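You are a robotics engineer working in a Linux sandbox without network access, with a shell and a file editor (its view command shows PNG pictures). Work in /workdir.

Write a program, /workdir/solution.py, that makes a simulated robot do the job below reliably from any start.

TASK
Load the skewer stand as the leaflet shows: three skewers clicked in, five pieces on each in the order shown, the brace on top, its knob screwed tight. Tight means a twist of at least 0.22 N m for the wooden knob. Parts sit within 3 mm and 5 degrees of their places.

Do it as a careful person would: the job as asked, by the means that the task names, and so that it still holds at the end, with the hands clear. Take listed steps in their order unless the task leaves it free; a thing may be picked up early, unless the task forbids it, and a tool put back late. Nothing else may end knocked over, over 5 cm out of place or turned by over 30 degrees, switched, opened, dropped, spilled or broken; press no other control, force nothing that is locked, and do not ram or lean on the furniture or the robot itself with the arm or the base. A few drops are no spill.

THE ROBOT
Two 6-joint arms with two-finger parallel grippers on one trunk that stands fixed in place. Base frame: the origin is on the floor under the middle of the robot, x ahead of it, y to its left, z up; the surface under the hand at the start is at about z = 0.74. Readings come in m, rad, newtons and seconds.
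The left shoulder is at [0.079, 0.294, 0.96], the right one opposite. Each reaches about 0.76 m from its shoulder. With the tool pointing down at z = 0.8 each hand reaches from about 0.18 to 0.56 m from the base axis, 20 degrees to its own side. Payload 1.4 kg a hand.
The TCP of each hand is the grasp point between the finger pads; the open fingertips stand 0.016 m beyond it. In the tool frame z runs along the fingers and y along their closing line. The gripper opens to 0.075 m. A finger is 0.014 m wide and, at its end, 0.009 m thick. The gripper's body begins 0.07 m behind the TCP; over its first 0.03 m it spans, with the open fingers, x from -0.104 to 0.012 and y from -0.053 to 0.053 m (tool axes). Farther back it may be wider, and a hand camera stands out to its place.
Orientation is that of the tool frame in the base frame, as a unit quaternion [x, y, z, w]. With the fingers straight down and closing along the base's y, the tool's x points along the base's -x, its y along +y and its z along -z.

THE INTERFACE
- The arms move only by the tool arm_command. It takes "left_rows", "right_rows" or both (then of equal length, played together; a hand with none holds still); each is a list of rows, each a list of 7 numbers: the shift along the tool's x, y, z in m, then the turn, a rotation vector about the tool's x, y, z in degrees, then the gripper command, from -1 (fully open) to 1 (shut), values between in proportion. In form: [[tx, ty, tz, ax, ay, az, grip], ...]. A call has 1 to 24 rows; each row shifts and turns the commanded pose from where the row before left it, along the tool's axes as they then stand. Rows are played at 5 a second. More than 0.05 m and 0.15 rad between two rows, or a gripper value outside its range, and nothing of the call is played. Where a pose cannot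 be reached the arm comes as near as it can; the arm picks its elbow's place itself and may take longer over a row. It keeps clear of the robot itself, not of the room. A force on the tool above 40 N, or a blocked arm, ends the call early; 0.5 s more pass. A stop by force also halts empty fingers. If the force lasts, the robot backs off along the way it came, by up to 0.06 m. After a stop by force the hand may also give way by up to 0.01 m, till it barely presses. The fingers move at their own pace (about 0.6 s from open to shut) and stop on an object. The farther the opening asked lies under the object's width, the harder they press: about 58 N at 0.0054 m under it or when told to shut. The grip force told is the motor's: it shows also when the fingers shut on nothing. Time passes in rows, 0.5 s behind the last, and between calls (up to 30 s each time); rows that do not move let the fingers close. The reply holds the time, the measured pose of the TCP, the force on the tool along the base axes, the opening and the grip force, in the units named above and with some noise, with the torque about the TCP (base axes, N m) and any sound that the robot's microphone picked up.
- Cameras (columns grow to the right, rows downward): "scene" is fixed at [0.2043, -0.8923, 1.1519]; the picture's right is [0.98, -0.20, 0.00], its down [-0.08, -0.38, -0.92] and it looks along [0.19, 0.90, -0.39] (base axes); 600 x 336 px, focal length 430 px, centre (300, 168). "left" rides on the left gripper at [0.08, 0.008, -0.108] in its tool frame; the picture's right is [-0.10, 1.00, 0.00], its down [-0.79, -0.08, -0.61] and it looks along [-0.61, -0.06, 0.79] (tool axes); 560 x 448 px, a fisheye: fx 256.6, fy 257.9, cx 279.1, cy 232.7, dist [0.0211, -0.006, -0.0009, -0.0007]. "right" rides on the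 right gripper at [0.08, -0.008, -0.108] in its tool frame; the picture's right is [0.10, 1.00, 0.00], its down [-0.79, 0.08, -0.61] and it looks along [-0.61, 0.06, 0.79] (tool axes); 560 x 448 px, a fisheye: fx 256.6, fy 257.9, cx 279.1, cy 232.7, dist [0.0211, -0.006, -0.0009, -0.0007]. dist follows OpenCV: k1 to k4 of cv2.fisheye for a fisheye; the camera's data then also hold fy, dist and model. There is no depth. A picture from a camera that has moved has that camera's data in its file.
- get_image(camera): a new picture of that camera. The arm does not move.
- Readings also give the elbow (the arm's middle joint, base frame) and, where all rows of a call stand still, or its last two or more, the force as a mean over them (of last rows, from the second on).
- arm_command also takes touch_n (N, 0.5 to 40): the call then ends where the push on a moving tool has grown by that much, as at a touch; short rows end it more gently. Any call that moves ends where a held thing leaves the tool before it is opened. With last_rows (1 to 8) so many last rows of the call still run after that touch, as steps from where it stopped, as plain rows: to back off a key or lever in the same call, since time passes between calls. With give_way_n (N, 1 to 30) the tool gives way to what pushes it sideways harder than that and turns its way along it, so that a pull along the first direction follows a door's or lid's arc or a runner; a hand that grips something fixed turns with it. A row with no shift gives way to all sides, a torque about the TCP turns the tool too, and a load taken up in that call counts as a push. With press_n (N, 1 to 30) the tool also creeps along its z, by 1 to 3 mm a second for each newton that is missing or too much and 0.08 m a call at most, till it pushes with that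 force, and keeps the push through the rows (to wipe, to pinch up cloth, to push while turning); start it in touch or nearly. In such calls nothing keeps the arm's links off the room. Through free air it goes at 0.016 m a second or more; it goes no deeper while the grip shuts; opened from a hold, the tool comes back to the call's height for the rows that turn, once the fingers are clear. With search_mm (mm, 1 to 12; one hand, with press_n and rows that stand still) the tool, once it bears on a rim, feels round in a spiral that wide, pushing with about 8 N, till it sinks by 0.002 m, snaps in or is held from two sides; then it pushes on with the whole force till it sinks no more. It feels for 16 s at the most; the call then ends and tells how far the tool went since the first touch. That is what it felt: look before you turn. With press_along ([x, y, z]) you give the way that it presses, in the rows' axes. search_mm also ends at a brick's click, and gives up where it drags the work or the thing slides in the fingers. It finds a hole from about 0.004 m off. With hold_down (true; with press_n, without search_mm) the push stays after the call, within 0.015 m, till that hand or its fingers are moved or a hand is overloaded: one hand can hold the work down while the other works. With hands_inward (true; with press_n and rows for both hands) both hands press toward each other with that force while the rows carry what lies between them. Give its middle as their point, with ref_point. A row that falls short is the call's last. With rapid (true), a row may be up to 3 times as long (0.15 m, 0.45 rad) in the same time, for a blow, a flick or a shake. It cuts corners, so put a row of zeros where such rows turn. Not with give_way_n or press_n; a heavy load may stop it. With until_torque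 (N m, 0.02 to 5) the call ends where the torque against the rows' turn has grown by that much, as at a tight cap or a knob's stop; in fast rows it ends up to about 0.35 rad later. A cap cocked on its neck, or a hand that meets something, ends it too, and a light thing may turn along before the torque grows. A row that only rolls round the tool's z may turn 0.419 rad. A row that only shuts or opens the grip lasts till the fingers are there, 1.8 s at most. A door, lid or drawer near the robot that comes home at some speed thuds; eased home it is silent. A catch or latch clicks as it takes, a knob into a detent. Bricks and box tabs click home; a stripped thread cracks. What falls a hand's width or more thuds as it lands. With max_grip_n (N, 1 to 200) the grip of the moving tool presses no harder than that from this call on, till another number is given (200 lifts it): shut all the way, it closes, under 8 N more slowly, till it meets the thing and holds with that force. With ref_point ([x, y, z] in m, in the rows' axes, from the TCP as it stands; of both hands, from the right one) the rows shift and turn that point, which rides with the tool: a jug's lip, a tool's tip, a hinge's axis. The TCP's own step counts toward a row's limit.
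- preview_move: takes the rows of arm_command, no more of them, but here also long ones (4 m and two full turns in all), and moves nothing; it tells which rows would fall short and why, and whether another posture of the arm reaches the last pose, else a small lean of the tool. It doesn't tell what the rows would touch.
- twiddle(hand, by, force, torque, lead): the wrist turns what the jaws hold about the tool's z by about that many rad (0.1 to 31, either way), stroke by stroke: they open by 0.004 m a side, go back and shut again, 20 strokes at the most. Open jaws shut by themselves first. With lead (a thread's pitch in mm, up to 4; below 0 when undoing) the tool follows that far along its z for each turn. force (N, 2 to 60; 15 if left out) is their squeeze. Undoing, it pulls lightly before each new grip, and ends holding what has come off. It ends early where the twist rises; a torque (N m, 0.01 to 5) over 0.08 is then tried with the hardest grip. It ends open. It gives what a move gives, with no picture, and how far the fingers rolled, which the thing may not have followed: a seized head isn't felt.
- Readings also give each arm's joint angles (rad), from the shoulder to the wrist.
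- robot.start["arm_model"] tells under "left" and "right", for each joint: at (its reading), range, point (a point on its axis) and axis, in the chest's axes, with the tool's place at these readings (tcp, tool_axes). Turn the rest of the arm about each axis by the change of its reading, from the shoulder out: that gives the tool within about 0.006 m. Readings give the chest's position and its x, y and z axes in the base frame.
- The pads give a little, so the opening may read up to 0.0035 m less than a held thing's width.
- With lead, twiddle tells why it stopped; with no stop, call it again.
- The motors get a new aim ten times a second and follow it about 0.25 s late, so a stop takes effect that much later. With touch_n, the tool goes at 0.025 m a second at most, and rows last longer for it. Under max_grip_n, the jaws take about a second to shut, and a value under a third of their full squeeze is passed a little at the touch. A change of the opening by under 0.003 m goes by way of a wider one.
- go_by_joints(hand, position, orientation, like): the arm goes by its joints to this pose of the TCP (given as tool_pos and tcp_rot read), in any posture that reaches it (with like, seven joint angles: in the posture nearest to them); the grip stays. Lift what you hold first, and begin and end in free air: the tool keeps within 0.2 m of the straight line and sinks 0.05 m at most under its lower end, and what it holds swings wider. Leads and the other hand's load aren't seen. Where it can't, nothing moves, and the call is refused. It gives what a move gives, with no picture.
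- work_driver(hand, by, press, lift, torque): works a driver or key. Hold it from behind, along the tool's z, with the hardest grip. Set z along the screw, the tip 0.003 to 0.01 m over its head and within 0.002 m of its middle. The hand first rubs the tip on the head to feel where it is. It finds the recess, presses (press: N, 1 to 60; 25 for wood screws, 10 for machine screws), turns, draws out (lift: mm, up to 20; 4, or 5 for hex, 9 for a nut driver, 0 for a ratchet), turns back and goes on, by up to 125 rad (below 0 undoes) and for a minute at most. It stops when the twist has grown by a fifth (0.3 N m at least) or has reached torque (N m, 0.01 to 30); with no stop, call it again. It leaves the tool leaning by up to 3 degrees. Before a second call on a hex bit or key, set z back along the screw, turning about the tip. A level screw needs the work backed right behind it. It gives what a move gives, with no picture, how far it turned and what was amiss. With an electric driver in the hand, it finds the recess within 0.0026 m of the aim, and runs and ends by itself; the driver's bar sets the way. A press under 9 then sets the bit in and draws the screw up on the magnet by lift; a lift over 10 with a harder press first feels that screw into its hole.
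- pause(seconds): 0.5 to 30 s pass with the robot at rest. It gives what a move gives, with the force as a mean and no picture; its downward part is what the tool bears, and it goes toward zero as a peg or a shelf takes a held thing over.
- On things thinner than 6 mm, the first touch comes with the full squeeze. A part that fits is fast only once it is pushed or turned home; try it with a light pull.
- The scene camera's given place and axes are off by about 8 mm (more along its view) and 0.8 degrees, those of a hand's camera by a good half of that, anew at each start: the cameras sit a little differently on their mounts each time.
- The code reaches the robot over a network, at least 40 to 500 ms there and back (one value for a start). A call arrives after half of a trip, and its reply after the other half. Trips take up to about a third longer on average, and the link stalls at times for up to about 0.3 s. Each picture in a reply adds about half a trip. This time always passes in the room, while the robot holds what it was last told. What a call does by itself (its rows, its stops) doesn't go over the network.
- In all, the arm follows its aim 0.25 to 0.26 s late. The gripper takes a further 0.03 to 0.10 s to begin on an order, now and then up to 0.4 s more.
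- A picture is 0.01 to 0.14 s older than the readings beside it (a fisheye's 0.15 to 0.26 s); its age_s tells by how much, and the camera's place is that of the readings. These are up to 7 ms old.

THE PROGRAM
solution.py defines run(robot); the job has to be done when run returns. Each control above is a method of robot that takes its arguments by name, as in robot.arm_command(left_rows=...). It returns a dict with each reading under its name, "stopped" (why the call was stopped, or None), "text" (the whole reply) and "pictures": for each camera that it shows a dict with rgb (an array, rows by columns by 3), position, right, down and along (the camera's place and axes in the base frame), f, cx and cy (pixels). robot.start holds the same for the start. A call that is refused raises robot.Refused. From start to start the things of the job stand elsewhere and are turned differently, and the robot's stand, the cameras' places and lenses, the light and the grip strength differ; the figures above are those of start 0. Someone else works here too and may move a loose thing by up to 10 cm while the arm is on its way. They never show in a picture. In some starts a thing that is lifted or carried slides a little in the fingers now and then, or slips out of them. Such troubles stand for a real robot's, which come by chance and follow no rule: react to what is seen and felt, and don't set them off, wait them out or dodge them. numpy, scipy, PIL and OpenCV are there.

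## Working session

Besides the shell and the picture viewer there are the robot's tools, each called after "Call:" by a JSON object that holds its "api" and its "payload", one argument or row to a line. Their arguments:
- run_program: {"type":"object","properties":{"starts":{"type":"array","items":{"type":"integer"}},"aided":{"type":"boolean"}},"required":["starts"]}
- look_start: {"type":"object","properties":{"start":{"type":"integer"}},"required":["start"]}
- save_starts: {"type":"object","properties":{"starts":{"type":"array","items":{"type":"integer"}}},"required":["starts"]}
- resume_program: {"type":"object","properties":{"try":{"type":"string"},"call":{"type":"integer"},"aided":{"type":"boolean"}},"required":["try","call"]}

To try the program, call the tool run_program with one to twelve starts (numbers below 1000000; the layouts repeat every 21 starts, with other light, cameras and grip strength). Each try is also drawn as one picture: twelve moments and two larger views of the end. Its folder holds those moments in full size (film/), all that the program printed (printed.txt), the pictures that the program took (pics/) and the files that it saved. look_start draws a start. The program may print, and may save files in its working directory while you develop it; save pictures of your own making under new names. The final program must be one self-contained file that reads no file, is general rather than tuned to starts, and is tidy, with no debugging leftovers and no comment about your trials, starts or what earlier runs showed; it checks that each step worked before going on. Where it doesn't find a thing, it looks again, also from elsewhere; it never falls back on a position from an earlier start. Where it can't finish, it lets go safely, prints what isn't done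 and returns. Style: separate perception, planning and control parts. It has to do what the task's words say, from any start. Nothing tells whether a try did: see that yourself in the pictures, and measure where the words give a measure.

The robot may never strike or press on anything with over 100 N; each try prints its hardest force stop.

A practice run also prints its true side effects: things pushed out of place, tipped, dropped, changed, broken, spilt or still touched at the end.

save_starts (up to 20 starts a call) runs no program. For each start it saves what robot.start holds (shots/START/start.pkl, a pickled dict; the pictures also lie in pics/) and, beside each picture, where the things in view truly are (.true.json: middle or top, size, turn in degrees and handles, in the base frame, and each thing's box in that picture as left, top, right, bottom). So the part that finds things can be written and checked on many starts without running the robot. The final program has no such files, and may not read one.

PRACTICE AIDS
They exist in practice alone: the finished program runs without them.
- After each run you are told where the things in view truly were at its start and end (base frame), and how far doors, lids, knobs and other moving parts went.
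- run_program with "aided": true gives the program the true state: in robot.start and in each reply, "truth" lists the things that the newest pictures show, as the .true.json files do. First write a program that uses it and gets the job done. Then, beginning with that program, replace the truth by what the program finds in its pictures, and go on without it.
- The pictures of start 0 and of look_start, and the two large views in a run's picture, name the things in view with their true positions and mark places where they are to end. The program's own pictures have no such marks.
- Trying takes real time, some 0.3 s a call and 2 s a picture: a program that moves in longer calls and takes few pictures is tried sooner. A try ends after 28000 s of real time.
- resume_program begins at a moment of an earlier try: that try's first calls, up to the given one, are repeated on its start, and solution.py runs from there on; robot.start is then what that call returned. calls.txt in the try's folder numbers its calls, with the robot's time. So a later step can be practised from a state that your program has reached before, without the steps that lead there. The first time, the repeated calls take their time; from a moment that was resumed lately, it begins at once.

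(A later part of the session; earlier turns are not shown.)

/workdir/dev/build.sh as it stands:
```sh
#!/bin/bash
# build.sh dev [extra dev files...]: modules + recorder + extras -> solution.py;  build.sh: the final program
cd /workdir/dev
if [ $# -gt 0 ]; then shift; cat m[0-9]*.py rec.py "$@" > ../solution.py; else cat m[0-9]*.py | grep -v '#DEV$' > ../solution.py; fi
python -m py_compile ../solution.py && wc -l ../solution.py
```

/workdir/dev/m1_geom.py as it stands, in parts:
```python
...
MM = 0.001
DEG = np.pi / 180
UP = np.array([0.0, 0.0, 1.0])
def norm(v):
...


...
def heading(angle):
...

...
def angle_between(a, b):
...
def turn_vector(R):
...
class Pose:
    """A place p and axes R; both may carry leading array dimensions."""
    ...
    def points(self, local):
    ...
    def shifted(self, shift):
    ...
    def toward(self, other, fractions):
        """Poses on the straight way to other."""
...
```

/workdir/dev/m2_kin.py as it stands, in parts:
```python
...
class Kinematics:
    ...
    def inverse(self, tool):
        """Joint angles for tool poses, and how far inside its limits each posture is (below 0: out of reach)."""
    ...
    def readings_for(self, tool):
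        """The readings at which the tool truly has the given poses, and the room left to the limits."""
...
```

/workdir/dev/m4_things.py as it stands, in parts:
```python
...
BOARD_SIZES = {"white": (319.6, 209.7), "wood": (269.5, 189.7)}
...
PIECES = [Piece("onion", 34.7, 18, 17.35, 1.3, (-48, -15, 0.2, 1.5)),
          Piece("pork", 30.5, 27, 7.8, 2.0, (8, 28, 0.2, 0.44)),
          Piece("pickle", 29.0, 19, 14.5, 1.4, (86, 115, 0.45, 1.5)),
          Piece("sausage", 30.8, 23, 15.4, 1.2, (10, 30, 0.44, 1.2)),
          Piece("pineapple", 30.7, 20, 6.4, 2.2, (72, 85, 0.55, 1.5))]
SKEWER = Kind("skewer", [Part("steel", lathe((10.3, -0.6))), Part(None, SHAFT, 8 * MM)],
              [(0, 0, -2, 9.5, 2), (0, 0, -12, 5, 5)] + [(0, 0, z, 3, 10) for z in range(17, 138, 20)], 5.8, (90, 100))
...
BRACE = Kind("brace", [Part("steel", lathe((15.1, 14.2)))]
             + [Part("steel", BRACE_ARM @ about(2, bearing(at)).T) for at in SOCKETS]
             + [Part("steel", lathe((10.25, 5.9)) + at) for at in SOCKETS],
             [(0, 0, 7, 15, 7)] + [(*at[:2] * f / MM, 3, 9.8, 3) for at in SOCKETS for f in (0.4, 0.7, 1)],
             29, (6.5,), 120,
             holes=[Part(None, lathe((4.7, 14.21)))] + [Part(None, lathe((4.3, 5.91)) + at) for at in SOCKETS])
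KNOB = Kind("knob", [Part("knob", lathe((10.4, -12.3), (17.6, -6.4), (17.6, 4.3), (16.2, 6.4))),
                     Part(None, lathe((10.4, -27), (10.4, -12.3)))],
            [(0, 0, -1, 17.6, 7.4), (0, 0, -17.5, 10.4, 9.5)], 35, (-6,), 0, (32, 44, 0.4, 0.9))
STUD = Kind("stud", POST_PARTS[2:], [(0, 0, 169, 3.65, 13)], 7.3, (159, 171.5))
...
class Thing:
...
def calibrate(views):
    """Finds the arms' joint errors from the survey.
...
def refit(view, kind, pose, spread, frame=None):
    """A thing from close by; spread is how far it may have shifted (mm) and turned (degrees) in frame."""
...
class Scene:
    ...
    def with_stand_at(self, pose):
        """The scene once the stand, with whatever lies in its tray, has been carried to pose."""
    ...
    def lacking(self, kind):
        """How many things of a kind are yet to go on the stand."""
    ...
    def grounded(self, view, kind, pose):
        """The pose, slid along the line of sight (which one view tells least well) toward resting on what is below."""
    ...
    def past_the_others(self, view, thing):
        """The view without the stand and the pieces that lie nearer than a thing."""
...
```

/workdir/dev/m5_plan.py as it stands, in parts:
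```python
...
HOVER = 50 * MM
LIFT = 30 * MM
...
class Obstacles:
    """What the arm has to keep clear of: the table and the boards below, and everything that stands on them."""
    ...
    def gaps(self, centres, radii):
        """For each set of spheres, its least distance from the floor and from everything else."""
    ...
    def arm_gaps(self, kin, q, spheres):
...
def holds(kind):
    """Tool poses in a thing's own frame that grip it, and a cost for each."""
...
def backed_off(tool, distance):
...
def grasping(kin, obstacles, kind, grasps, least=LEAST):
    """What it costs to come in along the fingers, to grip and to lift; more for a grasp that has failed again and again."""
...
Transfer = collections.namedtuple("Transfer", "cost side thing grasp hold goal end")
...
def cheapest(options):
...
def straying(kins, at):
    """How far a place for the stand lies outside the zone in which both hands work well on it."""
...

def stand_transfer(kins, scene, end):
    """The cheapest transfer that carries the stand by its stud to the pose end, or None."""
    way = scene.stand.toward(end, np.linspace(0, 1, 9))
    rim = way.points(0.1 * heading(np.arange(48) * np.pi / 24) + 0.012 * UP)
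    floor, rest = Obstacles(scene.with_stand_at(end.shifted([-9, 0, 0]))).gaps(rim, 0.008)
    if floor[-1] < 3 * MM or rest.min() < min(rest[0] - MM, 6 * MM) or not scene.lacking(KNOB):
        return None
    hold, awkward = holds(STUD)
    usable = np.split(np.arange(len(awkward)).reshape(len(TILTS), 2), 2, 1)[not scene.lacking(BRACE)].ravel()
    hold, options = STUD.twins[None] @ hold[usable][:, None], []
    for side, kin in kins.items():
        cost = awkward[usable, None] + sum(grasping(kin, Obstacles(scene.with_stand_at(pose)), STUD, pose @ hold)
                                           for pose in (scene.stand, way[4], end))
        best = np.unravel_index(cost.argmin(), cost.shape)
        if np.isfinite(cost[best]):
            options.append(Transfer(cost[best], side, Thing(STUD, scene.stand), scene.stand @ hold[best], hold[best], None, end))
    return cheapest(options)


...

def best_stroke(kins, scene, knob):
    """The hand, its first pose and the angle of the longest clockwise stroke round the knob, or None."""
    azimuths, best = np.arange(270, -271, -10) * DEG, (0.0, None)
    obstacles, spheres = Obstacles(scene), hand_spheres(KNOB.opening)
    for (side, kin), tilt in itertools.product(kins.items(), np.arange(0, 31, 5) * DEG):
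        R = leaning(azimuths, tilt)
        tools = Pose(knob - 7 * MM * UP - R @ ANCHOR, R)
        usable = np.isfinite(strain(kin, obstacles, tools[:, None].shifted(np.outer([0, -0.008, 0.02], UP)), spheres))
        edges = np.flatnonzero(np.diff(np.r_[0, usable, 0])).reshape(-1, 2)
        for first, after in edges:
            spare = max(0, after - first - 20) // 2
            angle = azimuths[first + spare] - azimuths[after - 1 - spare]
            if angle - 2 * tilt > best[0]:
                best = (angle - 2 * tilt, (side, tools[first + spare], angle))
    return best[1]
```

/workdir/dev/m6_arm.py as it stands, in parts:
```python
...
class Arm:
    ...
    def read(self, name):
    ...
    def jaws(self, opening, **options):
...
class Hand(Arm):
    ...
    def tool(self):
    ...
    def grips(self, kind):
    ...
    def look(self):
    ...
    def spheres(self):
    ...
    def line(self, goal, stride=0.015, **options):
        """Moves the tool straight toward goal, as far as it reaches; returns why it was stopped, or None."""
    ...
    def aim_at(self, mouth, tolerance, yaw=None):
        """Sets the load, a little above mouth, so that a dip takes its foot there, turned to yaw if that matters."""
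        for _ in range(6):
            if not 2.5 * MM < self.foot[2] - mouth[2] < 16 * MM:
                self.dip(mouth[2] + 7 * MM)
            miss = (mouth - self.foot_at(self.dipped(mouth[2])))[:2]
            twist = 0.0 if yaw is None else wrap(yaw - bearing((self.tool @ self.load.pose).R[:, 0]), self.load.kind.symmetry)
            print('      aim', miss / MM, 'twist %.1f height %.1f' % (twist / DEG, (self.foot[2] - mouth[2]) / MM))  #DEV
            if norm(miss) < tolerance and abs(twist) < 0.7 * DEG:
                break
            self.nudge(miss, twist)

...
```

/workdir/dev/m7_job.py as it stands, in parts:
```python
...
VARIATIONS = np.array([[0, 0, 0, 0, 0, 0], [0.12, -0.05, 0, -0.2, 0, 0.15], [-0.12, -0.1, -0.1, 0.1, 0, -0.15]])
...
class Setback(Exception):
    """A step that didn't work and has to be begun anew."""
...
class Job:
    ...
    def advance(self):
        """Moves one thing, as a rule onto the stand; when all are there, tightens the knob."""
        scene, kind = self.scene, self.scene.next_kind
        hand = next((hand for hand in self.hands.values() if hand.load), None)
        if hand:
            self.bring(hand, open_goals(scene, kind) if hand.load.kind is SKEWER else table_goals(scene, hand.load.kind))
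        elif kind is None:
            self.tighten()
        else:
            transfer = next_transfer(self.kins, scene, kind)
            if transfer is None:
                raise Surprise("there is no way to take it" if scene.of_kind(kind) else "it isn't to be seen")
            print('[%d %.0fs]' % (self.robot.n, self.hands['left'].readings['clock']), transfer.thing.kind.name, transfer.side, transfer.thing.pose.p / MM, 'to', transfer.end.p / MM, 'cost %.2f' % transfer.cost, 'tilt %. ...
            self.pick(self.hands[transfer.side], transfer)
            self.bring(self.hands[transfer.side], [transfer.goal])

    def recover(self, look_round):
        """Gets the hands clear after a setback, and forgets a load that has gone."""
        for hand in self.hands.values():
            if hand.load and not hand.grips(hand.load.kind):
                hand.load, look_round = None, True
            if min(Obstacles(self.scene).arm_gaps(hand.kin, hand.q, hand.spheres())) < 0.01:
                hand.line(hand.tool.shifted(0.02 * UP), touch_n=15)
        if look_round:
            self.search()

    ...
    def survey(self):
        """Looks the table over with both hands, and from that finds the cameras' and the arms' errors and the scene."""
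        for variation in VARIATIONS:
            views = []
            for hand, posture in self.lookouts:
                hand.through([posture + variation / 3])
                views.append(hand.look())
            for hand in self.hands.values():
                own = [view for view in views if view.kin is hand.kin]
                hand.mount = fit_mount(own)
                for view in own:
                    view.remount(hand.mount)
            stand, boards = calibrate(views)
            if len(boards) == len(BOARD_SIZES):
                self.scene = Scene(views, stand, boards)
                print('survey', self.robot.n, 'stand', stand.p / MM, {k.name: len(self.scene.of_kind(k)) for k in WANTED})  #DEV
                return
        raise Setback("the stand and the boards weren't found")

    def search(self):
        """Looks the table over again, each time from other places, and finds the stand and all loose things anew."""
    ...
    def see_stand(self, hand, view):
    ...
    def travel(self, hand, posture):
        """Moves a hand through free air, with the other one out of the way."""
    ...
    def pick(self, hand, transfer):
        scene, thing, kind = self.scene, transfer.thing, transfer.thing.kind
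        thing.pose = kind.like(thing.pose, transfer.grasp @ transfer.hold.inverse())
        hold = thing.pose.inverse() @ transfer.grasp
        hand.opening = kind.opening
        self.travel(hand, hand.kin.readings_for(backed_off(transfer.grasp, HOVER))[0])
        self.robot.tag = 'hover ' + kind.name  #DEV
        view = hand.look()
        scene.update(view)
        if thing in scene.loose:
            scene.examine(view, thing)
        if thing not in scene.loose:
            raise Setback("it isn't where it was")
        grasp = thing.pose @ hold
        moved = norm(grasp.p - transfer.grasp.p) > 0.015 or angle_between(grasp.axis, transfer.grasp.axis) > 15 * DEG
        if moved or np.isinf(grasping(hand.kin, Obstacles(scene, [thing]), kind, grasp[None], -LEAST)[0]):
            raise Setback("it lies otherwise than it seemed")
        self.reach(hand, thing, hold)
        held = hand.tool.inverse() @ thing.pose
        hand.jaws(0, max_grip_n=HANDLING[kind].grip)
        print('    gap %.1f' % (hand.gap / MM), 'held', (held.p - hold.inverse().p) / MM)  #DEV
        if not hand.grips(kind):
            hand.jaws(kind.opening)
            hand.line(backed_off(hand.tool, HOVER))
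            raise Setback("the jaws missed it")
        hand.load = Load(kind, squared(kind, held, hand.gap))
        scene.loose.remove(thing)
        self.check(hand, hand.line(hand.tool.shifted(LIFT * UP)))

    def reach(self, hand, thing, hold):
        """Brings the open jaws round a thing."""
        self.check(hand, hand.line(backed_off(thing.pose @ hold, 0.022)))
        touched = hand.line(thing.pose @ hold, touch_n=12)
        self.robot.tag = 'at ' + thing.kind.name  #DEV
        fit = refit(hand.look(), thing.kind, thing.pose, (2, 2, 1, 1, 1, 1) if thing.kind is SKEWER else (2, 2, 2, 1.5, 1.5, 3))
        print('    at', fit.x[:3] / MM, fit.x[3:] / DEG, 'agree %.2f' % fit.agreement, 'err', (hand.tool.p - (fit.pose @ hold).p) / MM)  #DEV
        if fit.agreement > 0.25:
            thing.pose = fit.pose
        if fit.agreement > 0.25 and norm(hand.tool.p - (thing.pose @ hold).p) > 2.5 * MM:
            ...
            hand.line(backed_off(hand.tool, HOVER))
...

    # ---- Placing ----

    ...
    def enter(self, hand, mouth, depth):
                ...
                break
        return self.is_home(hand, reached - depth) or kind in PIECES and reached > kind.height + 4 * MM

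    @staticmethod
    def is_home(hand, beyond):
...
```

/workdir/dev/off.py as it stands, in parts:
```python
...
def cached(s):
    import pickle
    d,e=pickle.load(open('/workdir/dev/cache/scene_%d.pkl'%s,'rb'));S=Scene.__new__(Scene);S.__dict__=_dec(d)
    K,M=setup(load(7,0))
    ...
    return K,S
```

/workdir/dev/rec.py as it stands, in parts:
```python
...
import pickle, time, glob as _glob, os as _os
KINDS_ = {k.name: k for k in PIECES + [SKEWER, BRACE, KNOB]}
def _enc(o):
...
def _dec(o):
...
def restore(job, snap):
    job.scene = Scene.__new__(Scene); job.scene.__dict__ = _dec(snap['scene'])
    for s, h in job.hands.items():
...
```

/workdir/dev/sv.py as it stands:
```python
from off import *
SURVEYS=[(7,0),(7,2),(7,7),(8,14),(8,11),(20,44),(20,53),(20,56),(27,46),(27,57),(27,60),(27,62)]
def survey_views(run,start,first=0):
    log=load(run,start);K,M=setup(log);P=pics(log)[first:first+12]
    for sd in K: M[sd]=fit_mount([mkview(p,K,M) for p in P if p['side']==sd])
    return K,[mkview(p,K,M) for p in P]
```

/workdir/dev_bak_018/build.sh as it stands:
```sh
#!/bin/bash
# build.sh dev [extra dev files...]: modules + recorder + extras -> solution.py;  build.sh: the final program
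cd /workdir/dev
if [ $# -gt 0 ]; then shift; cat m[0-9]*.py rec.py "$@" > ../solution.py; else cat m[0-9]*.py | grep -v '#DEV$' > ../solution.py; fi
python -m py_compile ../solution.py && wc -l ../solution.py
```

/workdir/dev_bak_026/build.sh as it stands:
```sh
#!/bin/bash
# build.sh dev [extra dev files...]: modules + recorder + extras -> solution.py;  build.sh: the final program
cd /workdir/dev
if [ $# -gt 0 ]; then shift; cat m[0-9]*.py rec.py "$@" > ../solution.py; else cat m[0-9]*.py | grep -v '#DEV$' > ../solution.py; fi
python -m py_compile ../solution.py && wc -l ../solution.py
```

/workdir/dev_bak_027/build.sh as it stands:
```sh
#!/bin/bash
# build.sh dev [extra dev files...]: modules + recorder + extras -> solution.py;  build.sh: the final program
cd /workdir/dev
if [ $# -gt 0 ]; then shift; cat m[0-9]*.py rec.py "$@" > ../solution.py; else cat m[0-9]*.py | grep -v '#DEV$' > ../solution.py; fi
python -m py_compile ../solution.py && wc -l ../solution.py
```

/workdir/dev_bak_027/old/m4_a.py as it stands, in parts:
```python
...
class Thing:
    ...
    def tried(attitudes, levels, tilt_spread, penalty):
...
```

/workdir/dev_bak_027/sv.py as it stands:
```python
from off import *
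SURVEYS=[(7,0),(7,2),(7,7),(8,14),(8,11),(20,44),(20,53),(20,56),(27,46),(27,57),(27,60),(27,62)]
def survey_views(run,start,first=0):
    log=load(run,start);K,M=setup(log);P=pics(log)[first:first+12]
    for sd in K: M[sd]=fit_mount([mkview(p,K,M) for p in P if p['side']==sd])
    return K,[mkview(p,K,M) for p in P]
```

```bash
cd /workdir/dev; python - <<'EOF'
import re
def sub(f,a,b,n=1):
    s=open(f).read(); assert s.count(a)>=1,(f,a); assert n!=1 or s.count(a)==1,(f,a,s.count(a)); open(f,'w').write(s.replace(a,b))
s=open('m5_plan.py').read()
a=s.index('def stand_transfer(');b=s.index('def best_stroke(')
s=s[:a]+'''def tray_passes(scene, end):
    """Whether the stand's tray has a free way to the pose end, and bare table there."""
    rim = scene.stand.toward(end, np.linspace(0, 1, 9)).points(0.1 * heading(np.arange(48) * np.pi / 24) + 0.012 * UP)
    floor, rest = Obstacles(scene.with_stand_at(end.shifted([-9, 0, 0]))).gaps(rim, 0.008)
    return floor[-1] > 3 * MM and rest.min() > min(rest[0] - MM, 6 * MM)


def stand_transfer(kins, scene, end):
    """The cheapest transfer that carries the stand by its stud to the pose end, or None."""
    hold, awkward = holds(STUD)
    usable = np.split(np.arange(len(awkward)), 2)[not scene.lacking(BRACE)]
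    hold, options = STUD.twins[None] @ hold[usable][:, None], []
    stops = scene.stand.toward(end, [0, 0.5, 1])
    for side, kin in kins.items():
        cost = awkward[usable, None] + sum(grasping(kin, Obstacles(scene.with_stand_at(stops[i])), STUD, stops[i] @ hold)
                                           for i in range(3))
        best = np.unravel_index(cost.argmin(), cost.shape)
        if np.isfinite(cost[best]):
            options.append(Transfer(cost[best], side, Thing(STUD, scene.stand), scene.stand @ hold[best], hold[best], None, end))
    return cheapest(options)


def homing(kins, free, scene):
    """A transfer by one of the free arms that brings the stand back within good reach, if it has been moved from there."""
    def cost(shift):
        return 4 * max(straying(kins, scene.stand.p + shift) + 0.03, 0) + norm(shift)

    if straying(kins, scene.stand.p) < 0 or not scene.lacking(KNOB):
        return None
    shifts = sorted(np.mgrid[-8:9, -8:9, 0:1].reshape(3, -1).T * 0.015, key=cost)
    ends = (scene.stand.shifted(shift) for shift in shifts if cost(shift) < cost(np.zeros(3)) - 0.05)
    ends = itertools.islice((end for end in ends if tray_passes(scene, end)), 8)
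    return next(filter(None, (stand_transfer(free, scene, end) for end in ends)), None)


'''+s[b:]
open('m5_plan.py','w').write(s)
# --- job
sub('m7_job.py','''        hand = next((hand for hand in self.hands.values() if hand.load), None)
        if hand:
''','''        hand = next((hand for hand in self.hands.values() if hand.load), None)
        transfer = homing(self.kins, {side: hand.kin for side, hand in self.hands.items() if not hand.load}, scene)
        if transfer:
            self.carry_stand(self.hands[transfer.side], transfer)
        elif hand:
''')
sub('m7_job.py','''            if min(Obstacles(self.scene).arm_gaps(hand.kin, hand.q, hand.spheres())) < 0.01:
                hand.line(hand.tool.shifted(0.02 * UP), touch_n=15)
''','''            for _ in range(6):
                if min(Obstacles(self.scene).arm_gaps(hand.kin, hand.q, hand.spheres())) < 0.01:
                    hand.line(hand.tool.shifted(0.025 * UP), touch_n=15)
''')
sub('m7_job.py','''        for variation in VARIATIONS:
            views = []
            for hand, posture in self.lookouts:
''','''        for rounds_left, variation in zip((2, 1, 0), VARIATIONS):
            views = []
            for hand, posture in self.lookouts:
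                hand.kin.error = 0 * hand.kin.error
''')
sub('m7_job.py','''            stand, boards = calibrate(views)
            if len(boards) == len(BOARD_SIZES):''','''            stand, boards, steady = calibrate(views)
            if len(boards) == len(BOARD_SIZES) and (steady or not rounds_left):''')
sub('m7_job.py','''        hand.opening = kind.opening
        self.travel(hand, hand.kin.readings_for(backed_off(transfer.grasp, HOVER))[0])
''','''        hand.opening = kind.opening
        scene.tried.append(transfer.grasp)
        self.travel(hand, hand.kin.readings_for(backed_off(transfer.grasp, HOVER))[0])
''')
s=open('m7_job.py').read()
a=s.index("        fit = refit(hand.look(), thing.kind, thing.pose, (2, 2, 1");b=s.index('    # ---- Placing ----')
s=s[:a]+'''        view = self.scene.past_the_others(hand.look(), thing)
        fit = refit(view, thing.kind, thing.pose, (2, 2, 1, 1, 1, 1) if thing.kind is SKEWER else (2, 2, 2, 1.5, 1.5, 3))
        print('    at', fit.x[:3] / MM, fit.x[3:] / DEG, 'agree %.2f' % fit.agreement, 'err', (hand.tool.p - (fit.pose @ hold).p) / MM, 'grounded', (self.scene.grounded(view, thing.kind, fit.pose).p - fit.pose.p) / MM)  #DEV
        if fit.agreement > 0.25:
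            thing.pose = self.scene.grounded(view, thing.kind, fit.pose)
            for tolerance in (2.5 * MM, 4 * MM, 5 * MM):
                if norm(hand.tool.p - (thing.pose @ hold).p) > tolerance:
                    touched = hand.line(Pose((thing.pose @ hold).p, hand.tool.R), touch_n=12)
        if fit.agreement < 0.25 or norm(hand.tool.p - (thing.pose @ hold).p) > 7 * MM:
            hand.line(backed_off(hand.tool, HOVER))
            raise Setback(touched or "it isn't between the jaws")

    def carry_stand(self, hand, transfer):
        """Lifts the stand by its stud and sets it down at the transfer's end."""
        print('[%d] carry stand' % self.robot.n, hand.side, self.scene.stand.p / MM, 'to', transfer.end.p / MM, 'turn %.0f' % (turn_vector(transfer.end.R @ self.scene.stand.R.T)[2] / DEG), 'cost %.2f' % transfer.cost, 'tilt %.0f' % (angle_between(transfer.grasp.axis, -UP) / DEG))  #DEV
        hand.opening = STUD.opening
        self.scene.tried.append(transfer.grasp)
        self.travel(hand, hand.kin.readings_for(backed_off(transfer.grasp, HOVER))[0])
        self.robot.tag = 'hover stud'  #DEV
        stand = self.see_stand(hand, hand.look())
        for _ in range(2):
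            hand.line(stand @ transfer.hold, touch_n=12)
        hand.jaws(0, max_grip_n=200)
        print('    gap %.1f' % (hand.gap / MM), 'err', (hand.tool.p - (stand @ transfer.hold).p) / MM, hand.read('contact_force'))  #DEV
        if hand.grips(STUD):
            carry = transfer.end @ self.scene.stand.inverse()
            first, last = hand.tool, carry @ hand.tool
            for stop in (first.shifted(LIFT * UP), last.shifted(LIFT * UP), last):
                hand.line(stop, touching=True)
                print('    carried', (hand.tool.p - stop.p) / MM, hand.read('contact_force'), 'gap %.1f' % (hand.gap / MM))  #DEV
            self.scene = self.scene.with_stand_at(transfer.end)
        hand.jaws(STUD.opening)
        hand.line(backed_off(hand.tool, 0.04))
        self.search()

'''+s[b:]
open('m7_job.py','w').write(s)
sub('m7_job.py','''        return self.is_home(hand, reached - depth) or kind in PIECES and reached > kind.height + 4 * MM
''','''        threaded = kind in PIECES and reached > kind.height + 4 * MM
        return (threaded or self.is_home(hand, reached - depth)) and norm((hand.foot - mouth)[:2]) < 0.01
''')
sub('rec.py',"KINDS_ = {k.name: k for k in PIECES + [SKEWER, BRACE, KNOB]}","KINDS_ = {k.name: k for k in PIECES + [SKEWER, BRACE, KNOB, STUD]}")
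sub('rec.py',"job.scene.__dict__ = _dec(snap['scene'])","job.scene.__dict__ = {'tried': [], **_dec(snap['scene'])}")
sub('off.py',"S.__dict__=_dec(d)","S.__dict__={'tried':[],**_dec(d)}")
EOF
grep -n "calibrate(" *.py | grep -v "^m" | head; cat lib.py | head -20; cat t63.py
```

```text
lib.py:32:    res=calibrate(V)
t50.py:21:stand,boards=calibrate(views)
t57.py:7:    stand,boards=calibrate(V);B=boards['wood'];rows=[]
t63.py:7:        stand,boards=calibrate(V)
import glob as _g
for _f in sorted(_g.glob('/workdir/dev/m[0-9]*.py')): exec(compile(open(_f).read(),_f,'exec'))
from u import *
import time
np.set_printoptions(suppress=True,precision=3,linewidth=200)
def setup(log):
    st=log[0][2];K={s:Kinematics(st['arm_model'][s],np.array(st['chest position'])) for s in ('left','right')};M={}
    for s in K:
        M[s]=Pose(st[s+'_tool_pos'],Rotation.from_quat(st[s+'_tcp_rot']).as_matrix()).inverse()@camera_pose(st['pictures'][s])
    return K,M
def mkview(p,K,M):
    s=p['side'];q=np.array(p['state'][s+'_joint angles'])[K[s].joints]
    v=View(p,K[s],q,M[s],p['state'][s+'_finger_gap']);v.side=s;v.tag=p.get('tag');v.truth=p.get('truth');return v
def draw(view, items, crop=None, k=2):
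    im = cv2.resize(view.image.astype(np.uint8), None, fx=k, fy=k, interpolation=cv2.INTER_CUBIC)
    for uv, col in items:
        for u in np.atleast_2d(uv):
            if np.all(np.abs(u)<5000): cv2.circle(im, (int((u[0] + .5) * k), int((u[1] + .5) * k)), 1 if k>1 else 0, col, -1)
    if crop is not None:
        x, y, r = [int(c * k) for c in crop]; im = cv2.getRectSubPix(im, (2 * r, 2 * r), (x, y))
from sv import *
import sys
for rs in (eval(sys.argv[1]) if len(sys.argv)>1 else SURVEYS):
    K,V=survey_views(*rs);t=time.time()
    import io,contextlib
    with contextlib.redirect_stdout(io.StringIO()) as o:
        stand,boards=calibrate(V)
        S=Scene(V,stand,boards) if len(boards)==2 else None
    sk=[round(fit_pose(V, SKEWER.parts[:1], boards['wood'] @ Pose([0.1025, y, 0.0345]), (0.003, 1e-5, 1e-5, 1e-5), (4, 2)).agreement,2) for y in (0.055, 0.0, -0.055)]
    L=[l.split() for l in o.getvalue().splitlines() if 'new' in l]
    print(rs,'%.0fs'%(time.time()-t),[len(S.of_kind(k)) for k in WANTED],'skewers',sk,'low',[(l[1],l[-2],l[-1]) for l in L if float(l[-2])<0.85 or int(l[-1])<3 or l[1]=='knob'])
```

```bash
cd /workdir/dev; sed -i 's/stand,boards=calibrate(V)/stand,boards,steady=calibrate(V)/' t63.py t57.py; sed -i 's/stand,boards=calibrate(views)/stand,boards,steady=calibrate(views)/' t50.py
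cat > t67.py <<'EOF'
from sv import *
import sys
for rs in (eval(sys.argv[1]) if len(sys.argv)>1 else SURVEYS):
    K,V=survey_views(*rs);stand,boards,steady=calibrate(V);print(rs,stand.p,steady,'stray %.3f'%straying(K,stand.p),flush=True)
EOF
timeout 570 python t67.py
```

```text
    steady [0.88, 0.78, 0.77, 0.87, 0.9, 0.85, 0.82, 0.84, 0.8, 0.87, 0.81]
(7, 0) [ 0.36  -0.115  0.74 ] True stray -0.035
    steady [0.9, 0.83, 0.85, 0.89, 0.92, 0.86, 0.84, 0.84, 0.9, 0.91]
(7, 2) [ 0.47  -0.081  0.74 ] True stray -0.015
    steady [0.82, 0.8, 0.79, 0.89, 0.92, 0.87, 0.83, 0.89, 0.78, 0.81, 0.85]
(7, 7) [ 0.439 -0.12   0.74 ] True stray -0.020
    steady [0.87, 0.84, 0.8, 0.91, 0.94, 0.87, 0.83, 0.85, 0.87, 0.85, 0.82]
(8, 14) [ 0.431 -0.113  0.74 ] True stray -0.030
    steady [0.87, 0.84, 0.84, 0.85, 0.93, 0.88, 0.85, 0.88, 0.82, 0.84]
(8, 11) [ 0.403 -0.127  0.74 ] True stray -0.038
    steady [0.88, 0.86, 0.85, 0.92, 0.9, 0.88, 0.87, 0.85, 0.88, 0.9, 0.84]
(20, 44) [ 0.47 -0.08  0.74] True stray -0.015
    steady [0.83, 0.82, 0.79, 0.88, 0.9, 0.88, 0.82, 0.86, 0.84, 0.84, 0.81]
(20, 53) [ 0.403 -0.126  0.74 ] True stray -0.038
    steady [0.89, 0.81, 0.82, 0.9, 0.92, 0.85, 0.84, 0.85, 0.84, 0.89]
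(20, 56) [ 0.433 -0.112  0.74 ] True stray -0.029
    steady [0.04, 0.92, 0.83, 0.86, 0.82, 0.85, 0.84, 0.74, 0.7, 0.76, 0.78, 0.78]
(27, 46) [ 0.547 -0.146  0.74 ] False stray 0.076
    steady [0.87, 0.83, 0.78, 0.93, 0.85, 0.77, 0.85, 0.84, 0.79, 0.85]
(27, 57) [ 0.403 -0.115  0.74 ] True stray -0.046
    steady [0.96, 0.85, 0.82, 0.91, 0.92, 0.84, 0.79, 0.86, 0.79, 0.91, 0.9]
(27, 60) [ 0.468 -0.074  0.74 ] True stray -0.017
    steady [0.85, 0.86, 0.84, 0.91, 0.92, 0.87, 0.87, 0.87, 0.8, 0.88, 0.82]
(27, 62) [ 0.361 -0.114  0.74 ] True stray -0.036
```

```bash
cd /workdir/dev; ./build.sh dev
```

```text
2306 ../solution.py
```

Call:
{"api": "run_program", "payload": {
  "starts": [46,57,62]
}}

```text
start 46: the program ran to its end; ended at 1843 s after 952 calls; force stops 0; side effects: none; picture: runs/031_start46/film.png
truly, at the start (base frame, m): skewer stand middle [0.456, -0.114, 0.831], turned -91.0 degrees; three-armed brace middle [0.389, -0.391, 0.773], turned -94.0 degrees; red onion piece middle [0.522, 0.084, 0.759], turned -129.0 degrees; red onion piece middle [0.67, 0.163, 0.749], turned -50.0 degrees; red onion piece middle [0.354, 0.149, 0.759], turned -78.0 degrees; pork cube middle [0.427, 0.19, 0.763], turned 21.0 degrees; pork cube middle [0.626, 0.057, 0.763], turned 149.0 degrees; pork cube middle [0.618, -0.035, 0.753], turned -10.0 degrees; pickle chunk middle [0.609, 0.297, 0.749], turned 51.0 degrees; pickle chunk middle [0.297, -0.028, 0.749], turned 134.0 degrees; pickle chunk middle [0.411, 0.31, 0.749], turned -41.0 degrees; smoked sausage chunk middle [0.48, 0.203, 0.761], turned 110.0 degrees; smoked sausage chunk middle [0.292, 0.146, 0.751], turned -83.0 degrees; smoked sausage chunk middle [0.342, 0.286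, 0.751], turned -18.0 degrees; pineapple chunk middle [0.47, 0.281, 0.75], turned 31.0 degrees; pineapple chunk middle [0.325, 0.2, 0.76], turned -5.0 degrees
truly, at the end (base frame, m): skewer stand middle [0.397, -0.169, 0.831], turned -89.0 degrees; three-armed brace middle [0.376, -0.186, 0.754], turned -95.0 degrees; red onion piece middle [0.43, -0.223, 0.779], turned -84.0 degrees; red onion piece middle [0.428, -0.114, 0.779], turned -110.0 degrees; red onion piece middle [0.332, -0.17, 0.779], turned -137.0 degrees; pork cube middle [0.332, -0.17, 0.802], turned -47.0 degrees; pork cube middle [0.427, -0.113, 0.802], turned 121.0 degrees; pork cube middle [0.43, -0.223, 0.802], turned 34.0 degrees; pickle chunk middle [0.332, -0.17, 0.825], turned -27.0 degrees; pickle chunk middle [0.43, -0.225, 0.825], turned 88.0 degrees; pickle chunk middle [0.427, -0.112, 0.825], turned -80.0 degrees; smoked sausage chunk middle [0.333, -0.169, 0.846], turned 52.0 degrees; smoked sausage chunk middle [0.43, -0.224, 0.846], turned -82.0 degrees; smoked sausage chunk middle [0.427, -0.112, 0.846], turned -102.0 degrees; pineapple chunk middle [0.332, -0.17, 0.867], turned 31.0 degrees; pineapple chunk middle [0.43, -0.224, 0.867], turned -58.0 degrees
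kewer': 0, 'onion': 0, 'pork': 0, 'pickle': 0, 'sausage': 0, 'pineapple': 0, 'brace': 1, 'knob': 1}
Setback with the brace: there is no way to take it
    follow stand [-0.76 -1.44  0.  ] [0.51, 0.42, 0.43, 0.43, 0.45, 0.51, 0.45, 0.43, 0.42, 0.42, 0.42]
    new knob [ 630.82 -504.74  765.91] tilt 0 score 0.85 4
search 801 12 {'skewer': 0, 'onion': 0, 'pork': 0, 'pickle': 0, 'sausage': 0, 'pineapple': 0, 'brace': 1, 'knob': 1}
Setback with the brace: there is no way to take it
    follow stand [-0.95  0.28  0.  ] [0.54, 0.47, 0.48, 0.47, 0.51, 0.54, 0.5, 0.48, 0.48, 0.48, 0.46]
    new knob [ 631.41 -504.29  765.44] tilt 0 score 0.86 4
search 825 11 {'skewer': 0, 'onion': 0, 'pork': 0, 'pickle': 0, 'sausage': 0, 'pineapple': 0, 'brace': 1, 'knob': 1}
Setback with the brace: there is no way to take it
    follow stand [-0.41 -0.02  0.  ] [0.5, 0.42, 0.43, 0.43, 0.46, 0.49, 0.46, 0.44, 0.43, 0.42, 0.42]
    new knob [ 630.59 -503.92  766.38] tilt 0 score 0.82 4
search 851 12 {'skewer': 0, 'onion': 0, 'pork': 0, 'pickle': 0, 'sausage': 0, 'pineapple': 0, 'brace': 1, 'knob': 1}
Setback with the brace: there is no way to take it
    follow stand [-0.14 -1.12  0.  ] [0.49, 0.41, 0.41, 0.41, 0.43, 0.48, 0.45, 0.41, 0.4, 0.41, 0.4]
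    new knob [ 631.17 -504.7   765.86] tilt 0 score 0.82 4
search 876 12 {'skewer': 0, 'onion': 0, 'pork': 0, 'pickle': 0, 'sausage': 0, 'pineapple': 0, 'brace': 1, 'knob': 1}
Setback with the brace: there is no way to take it
    follow stand [-1.22  0.37  0.  ] [0.54, 0.47, 0.47, 0.47, 0.51, 0.54, 0.5, 0.48, 0.48, 0.47, 0.47]
    new knob [ 631.59 -504.12  764.93] tilt 0 score 0.85 4
search 900 11 {'skewer': 0, 'onion': 0, 'pork': 0, 'pickle': 0, 'sausage': 0, 'pineapple': 0, 'brace': 1, 'knob': 1}
Setback with the brace: there is no way to take it
    follow stand [-0.58 -0.16  0.  ] [0.49, 0.41, 0.42, 0.42, 0.46, 0.49, 0.45, 0.43, 0.42, 0.43, 0.42]
    new knob [ 630.51 -504.4   766.02] tilt 0 score 0.85 4
search 926 12 {'skewer': 0, 'onion': 0, 'pork': 0, 'pickle': 0, 'sausage': 0, 'pineapple': 0, 'brace': 1, 'knob': 1}
Setback with the brace: there is no way to take it
    follow stand [-0.4  -0.28  0.  ] [0.48, 0.42, 0.42, 0.42, 0.43, 0.49, 0.45, 0.42, 0.42, 0.42, 0.42]
    new knob [ 631.87 -504.68  765.58] tilt 0 score 0.84 4
search 951 12 {'skewer': 0, 'onion': 0, 'pork': 0, 'pickle': 0, 'sausage': 0, 'pineapple': 0, 'brace': 1, 'knob': 1}
Giving up: no headway with the brace
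Not done: 1 x brace, 1 x knob, tightening the knob

start 57: the program ran to its end; ended at 1561 s after 787 calls; force stops 0; side effects: none; picture: runs/031_start57/film.png
truly, at the start (base frame, m): skewer stand middle [0.415, -0.12, 0.831], turned -90.0 degrees; three-armed brace middle [0.362, -0.565, 0.75], turned -9.0 degrees; red onion piece middle [0.451, 0.027, 0.749], turned 142.0 degrees; red onion piece middle [0.444, 0.184, 0.759], turned 172.0 degrees; red onion piece middle [0.3, 0.306, 0.749], turned -120.0 degrees; pork cube middle [0.412, 0.281, 0.755], turned -23.0 degrees; pork cube middle [0.565, -0.182, 0.753], turned -126.0 degrees; pork cube middle [0.653, 0.137, 0.753], turned -9.0 degrees; pickle chunk middle [0.631, 0.238, 0.749], turned 51.0 degrees; pickle chunk middle [0.53, 0.224, 0.759], turned 93.0 degrees; pickle chunk middle [0.573, 0.05, 0.759], turned -150.0 degrees; smoked sausage chunk middle [0.572, -0.129, 0.751], turned -179.0 degrees; smoked sausage chunk middle [0.512, 0.028, 0.756], turned 101.0 degrees; smoked sausage chunk middle [0.326, 0.246, 0.761], turned -125.0 degrees; pineapple chunk middle [0.249, 0.202, 0.75], turned -60.0 degrees; pineapple chunk middle [0.511, 0.311, 0.75], turned 57.0 degrees
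truly, at the end (base frame, m): skewer stand middle [0.415, -0.12, 0.831], turned -90.0 degrees; three-armed brace middle [0.422, -0.134, 0.902], turned 31.0 degrees; red onion piece middle [0.351, -0.12, 0.779], turned -168.0 degrees; red onion piece middle [0.446, -0.177, 0.779], turned -166.0 degrees; red onion piece middle [0.447, -0.064, 0.779], turned -101.0 degrees; pork cube middle [0.448, -0.065, 0.802], turned -137.0 degrees; pork cube middle [0.446, -0.176, 0.802], turned 167.0 degrees; pork cube middle [0.352, -0.119, 0.802], turned -30.0 degrees; pickle chunk middle [0.446, -0.064, 0.825], turned 13.0 degrees; pickle chunk middle [0.351, -0.119, 0.825], turned 22.0 degrees; pickle chunk middle [0.446, -0.176, 0.825], turned 172.0 degrees; smoked sausage chunk middle [0.446, -0.175, 0.846], turned 153.0 degrees; smoked sausage chunk middle [0.446, -0.064, 0.846], turned 82.0 degrees; smoked sausage chunk middle [0.35, -0.12, 0.846], turned -176.0 degrees; pineapple chunk middle [0.446, -0.176, 0.867], turned -164.0 degrees; pineapple chunk middle [0.351, -0.119, 0.867], turned 30.0 degrees
 [ 452.49 -261.96  765.89] to [ 402.52 -114.97  943.98] cost 0.17 tilt 18 hold 18
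    ways ['1: 0.82', '58: 0.68', '1: 0.79', '33: 0.50']
    examine [-0.6  -1.09  1.04] tilt 1 agree 0.82
    at [ 0.71  0.39 -0.78] [-1.06 -0.08  0.54] agree 0.87 err [-2.49 -0.95 -0.51] grounded [-0.79 -0.1   0.62]
    gap 33.2 held [-2.06  0.6  -0.55]
    in hand [ 1.28  0.17 -2.56] [0.8  9.68 0.43] agree 0.73
    stand [-0.4   3.81 -0.11] [ 0.2  -0.15  0.12] agree 0.60
    miss [1.   3.05] height 25.1 lean 2.4
      aim [2.64 0.48] twist 0.0 height 5.6
      aim [0.49 0.3 ] twist 0.0 height 5.7
    in hand [-0.46  0.51  1.36] [ 0.04 -0.39  0.61] agree 0.82
    stand [-0.57  2.98 -0.23] [ 0.17 -0.08  0.2 ] agree 0.60
    miss [-0.19 -2.26] height 2.6 lean 2.3
      aim [-0.19 -2.26] twist 0.0 height 2.6
      aim [-0.66 -0.85] twist 0.0 height 3.3
      aim [0.87 0.87] twist 0.0 height 2.9
      aim [-0.61 -0.41] twist 0.0 height 4.8
      aim [0.31 0.09] twist 0.0 height 4.3
    dipped 1.4 off [ 0.53 -0.49] F [-0.8 -0.6  1.7]
    thread: below mouth 1.4 then 4.9 [-0.5 -1.   0.8]
    stand [-0.13 -0.33  0.61] [-0.19 -0.3   0.74] agree 0.68
    shows 0.90897727
    stand [1.18 5.18 1.35] [ 0.66 -0.35 -0.12] agree 0.42
[714] tighten right angle 3.49 tilt 0 [ 402.43 -112.12  945.31]
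    stroke [ 403.49 -114.18  208.91] F [2.  0.7 1.1] M [-0.06  0.16 -0.01]
    stroke [ 402.85 -113.24  206.14] F [ 2.9  1.9 -0.6] M [-0.13  0.33  0.03]
    stroke [ 403.05 -114.54  203.86] F [1.7 1.4 0.5] M [-0.11  0.2   0.04]
    stroke [ 403.24 -114.46  203.85] F [1.4 0.6 1.4] M [-0.05  0.1   0.02]
    stroke [ 403.93 -114.83  203.53] F [1.5 1.1 0.1] M [-0.04  0.    0.  ]
    stroke [ 403.02 -114.03  203.68] F [3.6 2.1 0.7] M [-0.2   0.41  0.02]
    stroke [ 403.25 -114.45  201.75] F [2.4 1.6 1.3] M [-0.12  0.3   0.06]
    stroke [ 403.23 -114.33  201.46] F [1.2 0.1 0.5] M [-0.01  0.03  0.03]
    stroke [ 403.3  -114.38  199.25] F [2.2 1.8 0.4] M [-0.1   0.2   0.06]
    stroke [ 403.17 -114.49  200.47] F [5.1 3.  1.4] M [-0.25  0.67  0.05]
    > 777 stopped in row 14 (right hand): the torque grew by the amount asked; the commanded pose is now the measured on
    stroke [ 403.35 -114.63  198.7 ] F [0.  0.8 1.3] M [-0.07 -0.05 -0.08]
      twist 0.09 [-0.06 -0.11  0.01] az 139.9
      twist 0.20 [-0.11 -0.16  0.12] az 139.7
      twist 0.31 [-0.05 -0.05  0.23] az 139.4
      twist 0.36 [0.07 0.07 0.28] az 139.2
      twist 0.42 [0.05 0.11 0.34] az 138.7
The stand is loaded and its knob is tight.

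start 62: the program ran to its end; ended at 1136 s after 603 calls; force stops 0; side effects: none; picture: runs/031_start62/film.png
truly, at the start (base frame, m): skewer stand middle [0.365, -0.12, 0.831], turned -90.0 degrees; three-armed brace middle [0.28, -0.424, 0.773], turned -88.0 degrees; red onion piece middle [0.345, 0.237, 0.759], turned -117.0 degrees; red onion piece middle [0.209, 0.224, 0.755], turned 100.0 degrees; red onion piece middle [0.469, 0.281, 0.749], turned 68.0 degrees; pork cube middle [0.526, -0.018, 0.753], turned 40.0 degrees; pork cube middle [0.542, 0.285, 0.753], turned 70.0 degrees; pork cube middle [0.398, 0.031, 0.759], turned 126.0 degrees; pickle chunk middle [0.268, 0.235, 0.759], turned 85.0 degrees; pickle chunk middle [0.421, 0.138, 0.759], turned 13.0 degrees; pickle chunk middle [0.192, 0.006, 0.749], turned -6.0 degrees; smoked sausage chunk middle [0.402, 0.285, 0.751], turned -92.0 degrees; smoked sausage chunk middle [0.477, 0.116, 0.761], turned 30.0 degrees; smoked sausage chunk middle [0.472, 0.018, 0.756], turned 1.0 degrees; pineapple chunk middle [0.265, 0.307, 0.75], turned 55.0 degrees; pineapple chunk middle [0.254, 0.085, 0.76], turned -101.0 degrees
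truly, at the end (base frame, m): skewer stand middle [0.34, -0.11, 0.831], turned -115.0 degrees; three-armed brace middle [0.34, -0.126, 0.902], turned 5.0 degrees; red onion piece middle [0.344, -0.173, 0.779], turned -113.0 degrees; red onion piece middle [0.391, -0.072, 0.779], turned 149.0 degrees; red onion piece middle [0.282, -0.083, 0.779], turned 90.0 degrees; pork cube middle [0.392, -0.074, 0.802], turned 24.0 degrees; pork cube middle [0.281, -0.082, 0.802], turned -41.0 degrees; pork cube middle [0.346, -0.174, 0.802], turned 5.0 degrees; pickle chunk middle [0.282, -0.083, 0.825], turned 148.0 degrees; pickle chunk middle [0.391, -0.072, 0.825], turned -13.0 degrees; pickle chunk middle [0.345, -0.174, 0.825], turned -96.0 degrees; smoked sausage chunk middle [0.282, -0.083, 0.846], turned -175.0 degrees; smoked sausage chunk middle [0.393, -0.072, 0.846], turned 6.0 degrees; smoked sausage chunk middle [0.346, -0.174, 0.846], turned 117.0 degrees; pineapple chunk middle [0.282, -0.083, 0.867], turned -39.0 degrees; pineapple chunk middle [0.344, -0.174, 0.867], turned -159.0 degrees
44.  ] cost 0.17 tilt 18 hold 18
    ways ['1: 0.90', '71: 0.62', '26: 0.55', '22: 0.56']
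    examine [-0.08 -3.07  0.24] tilt 1 agree 0.90
    at [0.63 0.34 0.71] [ 0.4  -0.31  0.17] agree 0.87 err [-1.35 -0.25 -0.64] grounded [ 0.58 -0.04 -0.48]
    gap 33.3 held [-1.98  0.55  0.43]
    in hand [ 2.06 -0.07 -0.43] [-1.44  1.31 -2.62] agree 0.85
    stand [-0.28  5.57  0.92] [ 0.66 -0.49 -0.26] agree 0.58
    miss [-1.54  6.5 ] height 23.9 lean 2.4
      aim [0.78 1.9 ] twist 0.0 height 6.0
      aim [ 0.58 -1.79] twist 0.0 height 7.0
      aim [-0.45  0.52] twist 0.0 height 6.7
    in hand [ 1.45 -0.01  0.61] [-1.58 -0.04 -1.4 ] agree 0.89
    stand [0.26 4.23 1.78] [ 0.57 -0.56 -0.28] agree 0.55
    miss [-0.47 -2.15] height 5.1 lean 1.5
      aim [-0.47 -2.15] twist 0.0 height 5.1
      aim [-2.04 -0.24] twist 0.0 height 5.0
      aim [-0.7  -0.26] twist 0.0 height 4.9
      aim [-0.71  0.23] twist 0.0 height 4.9
      aim [ 0.22 -0.14] twist 0.0 height 4.9
    dipped 2.7 off [0.34 0.34] F [-0.1 -0.5  0.3]
    thread: below mouth 2.7 then 5.2 [-0.8 -0.4 -1.2]
    stand [-1.13 -0.36  1.84] [ 0.14 -0.02 -0.2 ] agree 0.70
    shows 0.8234853
    stand [1.32 6.29 2.18] [ 1.14 -0.52 -0.  ] agree 0.55
[529] tighten right angle 3.32 tilt 0 [ 335.25 -101.35  946.13]
    stroke [ 336.88 -103.87  210.12] F [ 1.7 -0.7  1.3] M [-0.03  0.    0.06]
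    stroke [ 336.24 -103.27  208.09] F [1.3 0.8 1.8] M [-0.12  0.18  0.03]
    stroke [ 335.7  -102.25  206.62] F [2.7 1.6 1.6] M [-0.24  0.37  0.02]
    stroke [ 335.94 -102.67  206.73] F [0.3 0.9 0.7] M [0.05 0.01 0.05]
    stroke [ 336.61 -103.27  205.32] F [2.6 2.1 0.9] M [-0.25  0.42  0.04]
    stroke [ 336.18 -102.34  205.29] F [3.5 2.1 1.7] M [-0.27  0.52  0.04]
    stroke [ 336.14 -103.17  204.27] F [ 0.8 -0.5  0.5] M [ 0.11 -0.14  0.08]
    stroke [ 335.61 -102.45  203.45] F [1.3 1.3 0.5] M [-0.13  0.27  0.04]
    stroke [ 336.83 -103.19  202.58] F [-0.7 -1.8  0.1] M [ 0.34 -0.55  0.02]
    stroke [ 337.21 -103.54  201.57] F [1.7 0.9 0.3] M [0.   0.04 0.03]
    > 593 stopped in row 13 (right hand): the torque grew by the amount asked; the commanded pose is now the measured on
    stroke [ 334.95 -102.31  201.67] F [1.1 2.1 0.6] M [-0.43  0.46 -0.08]
      twist 0.08 [-0.28  0.26  0.  ] az 42.1
      twist 0.18 [-0.22  0.25  0.1 ] az 42.0
      twist 0.33 [-0.29  0.38  0.25] az 41.8
      twist 0.38 [-0.26  0.31  0.3 ] az 41.5
      twist 0.48 [-0.26  0.34  0.4 ] az 41.0
The stand is loaded and its knob is tight.
```

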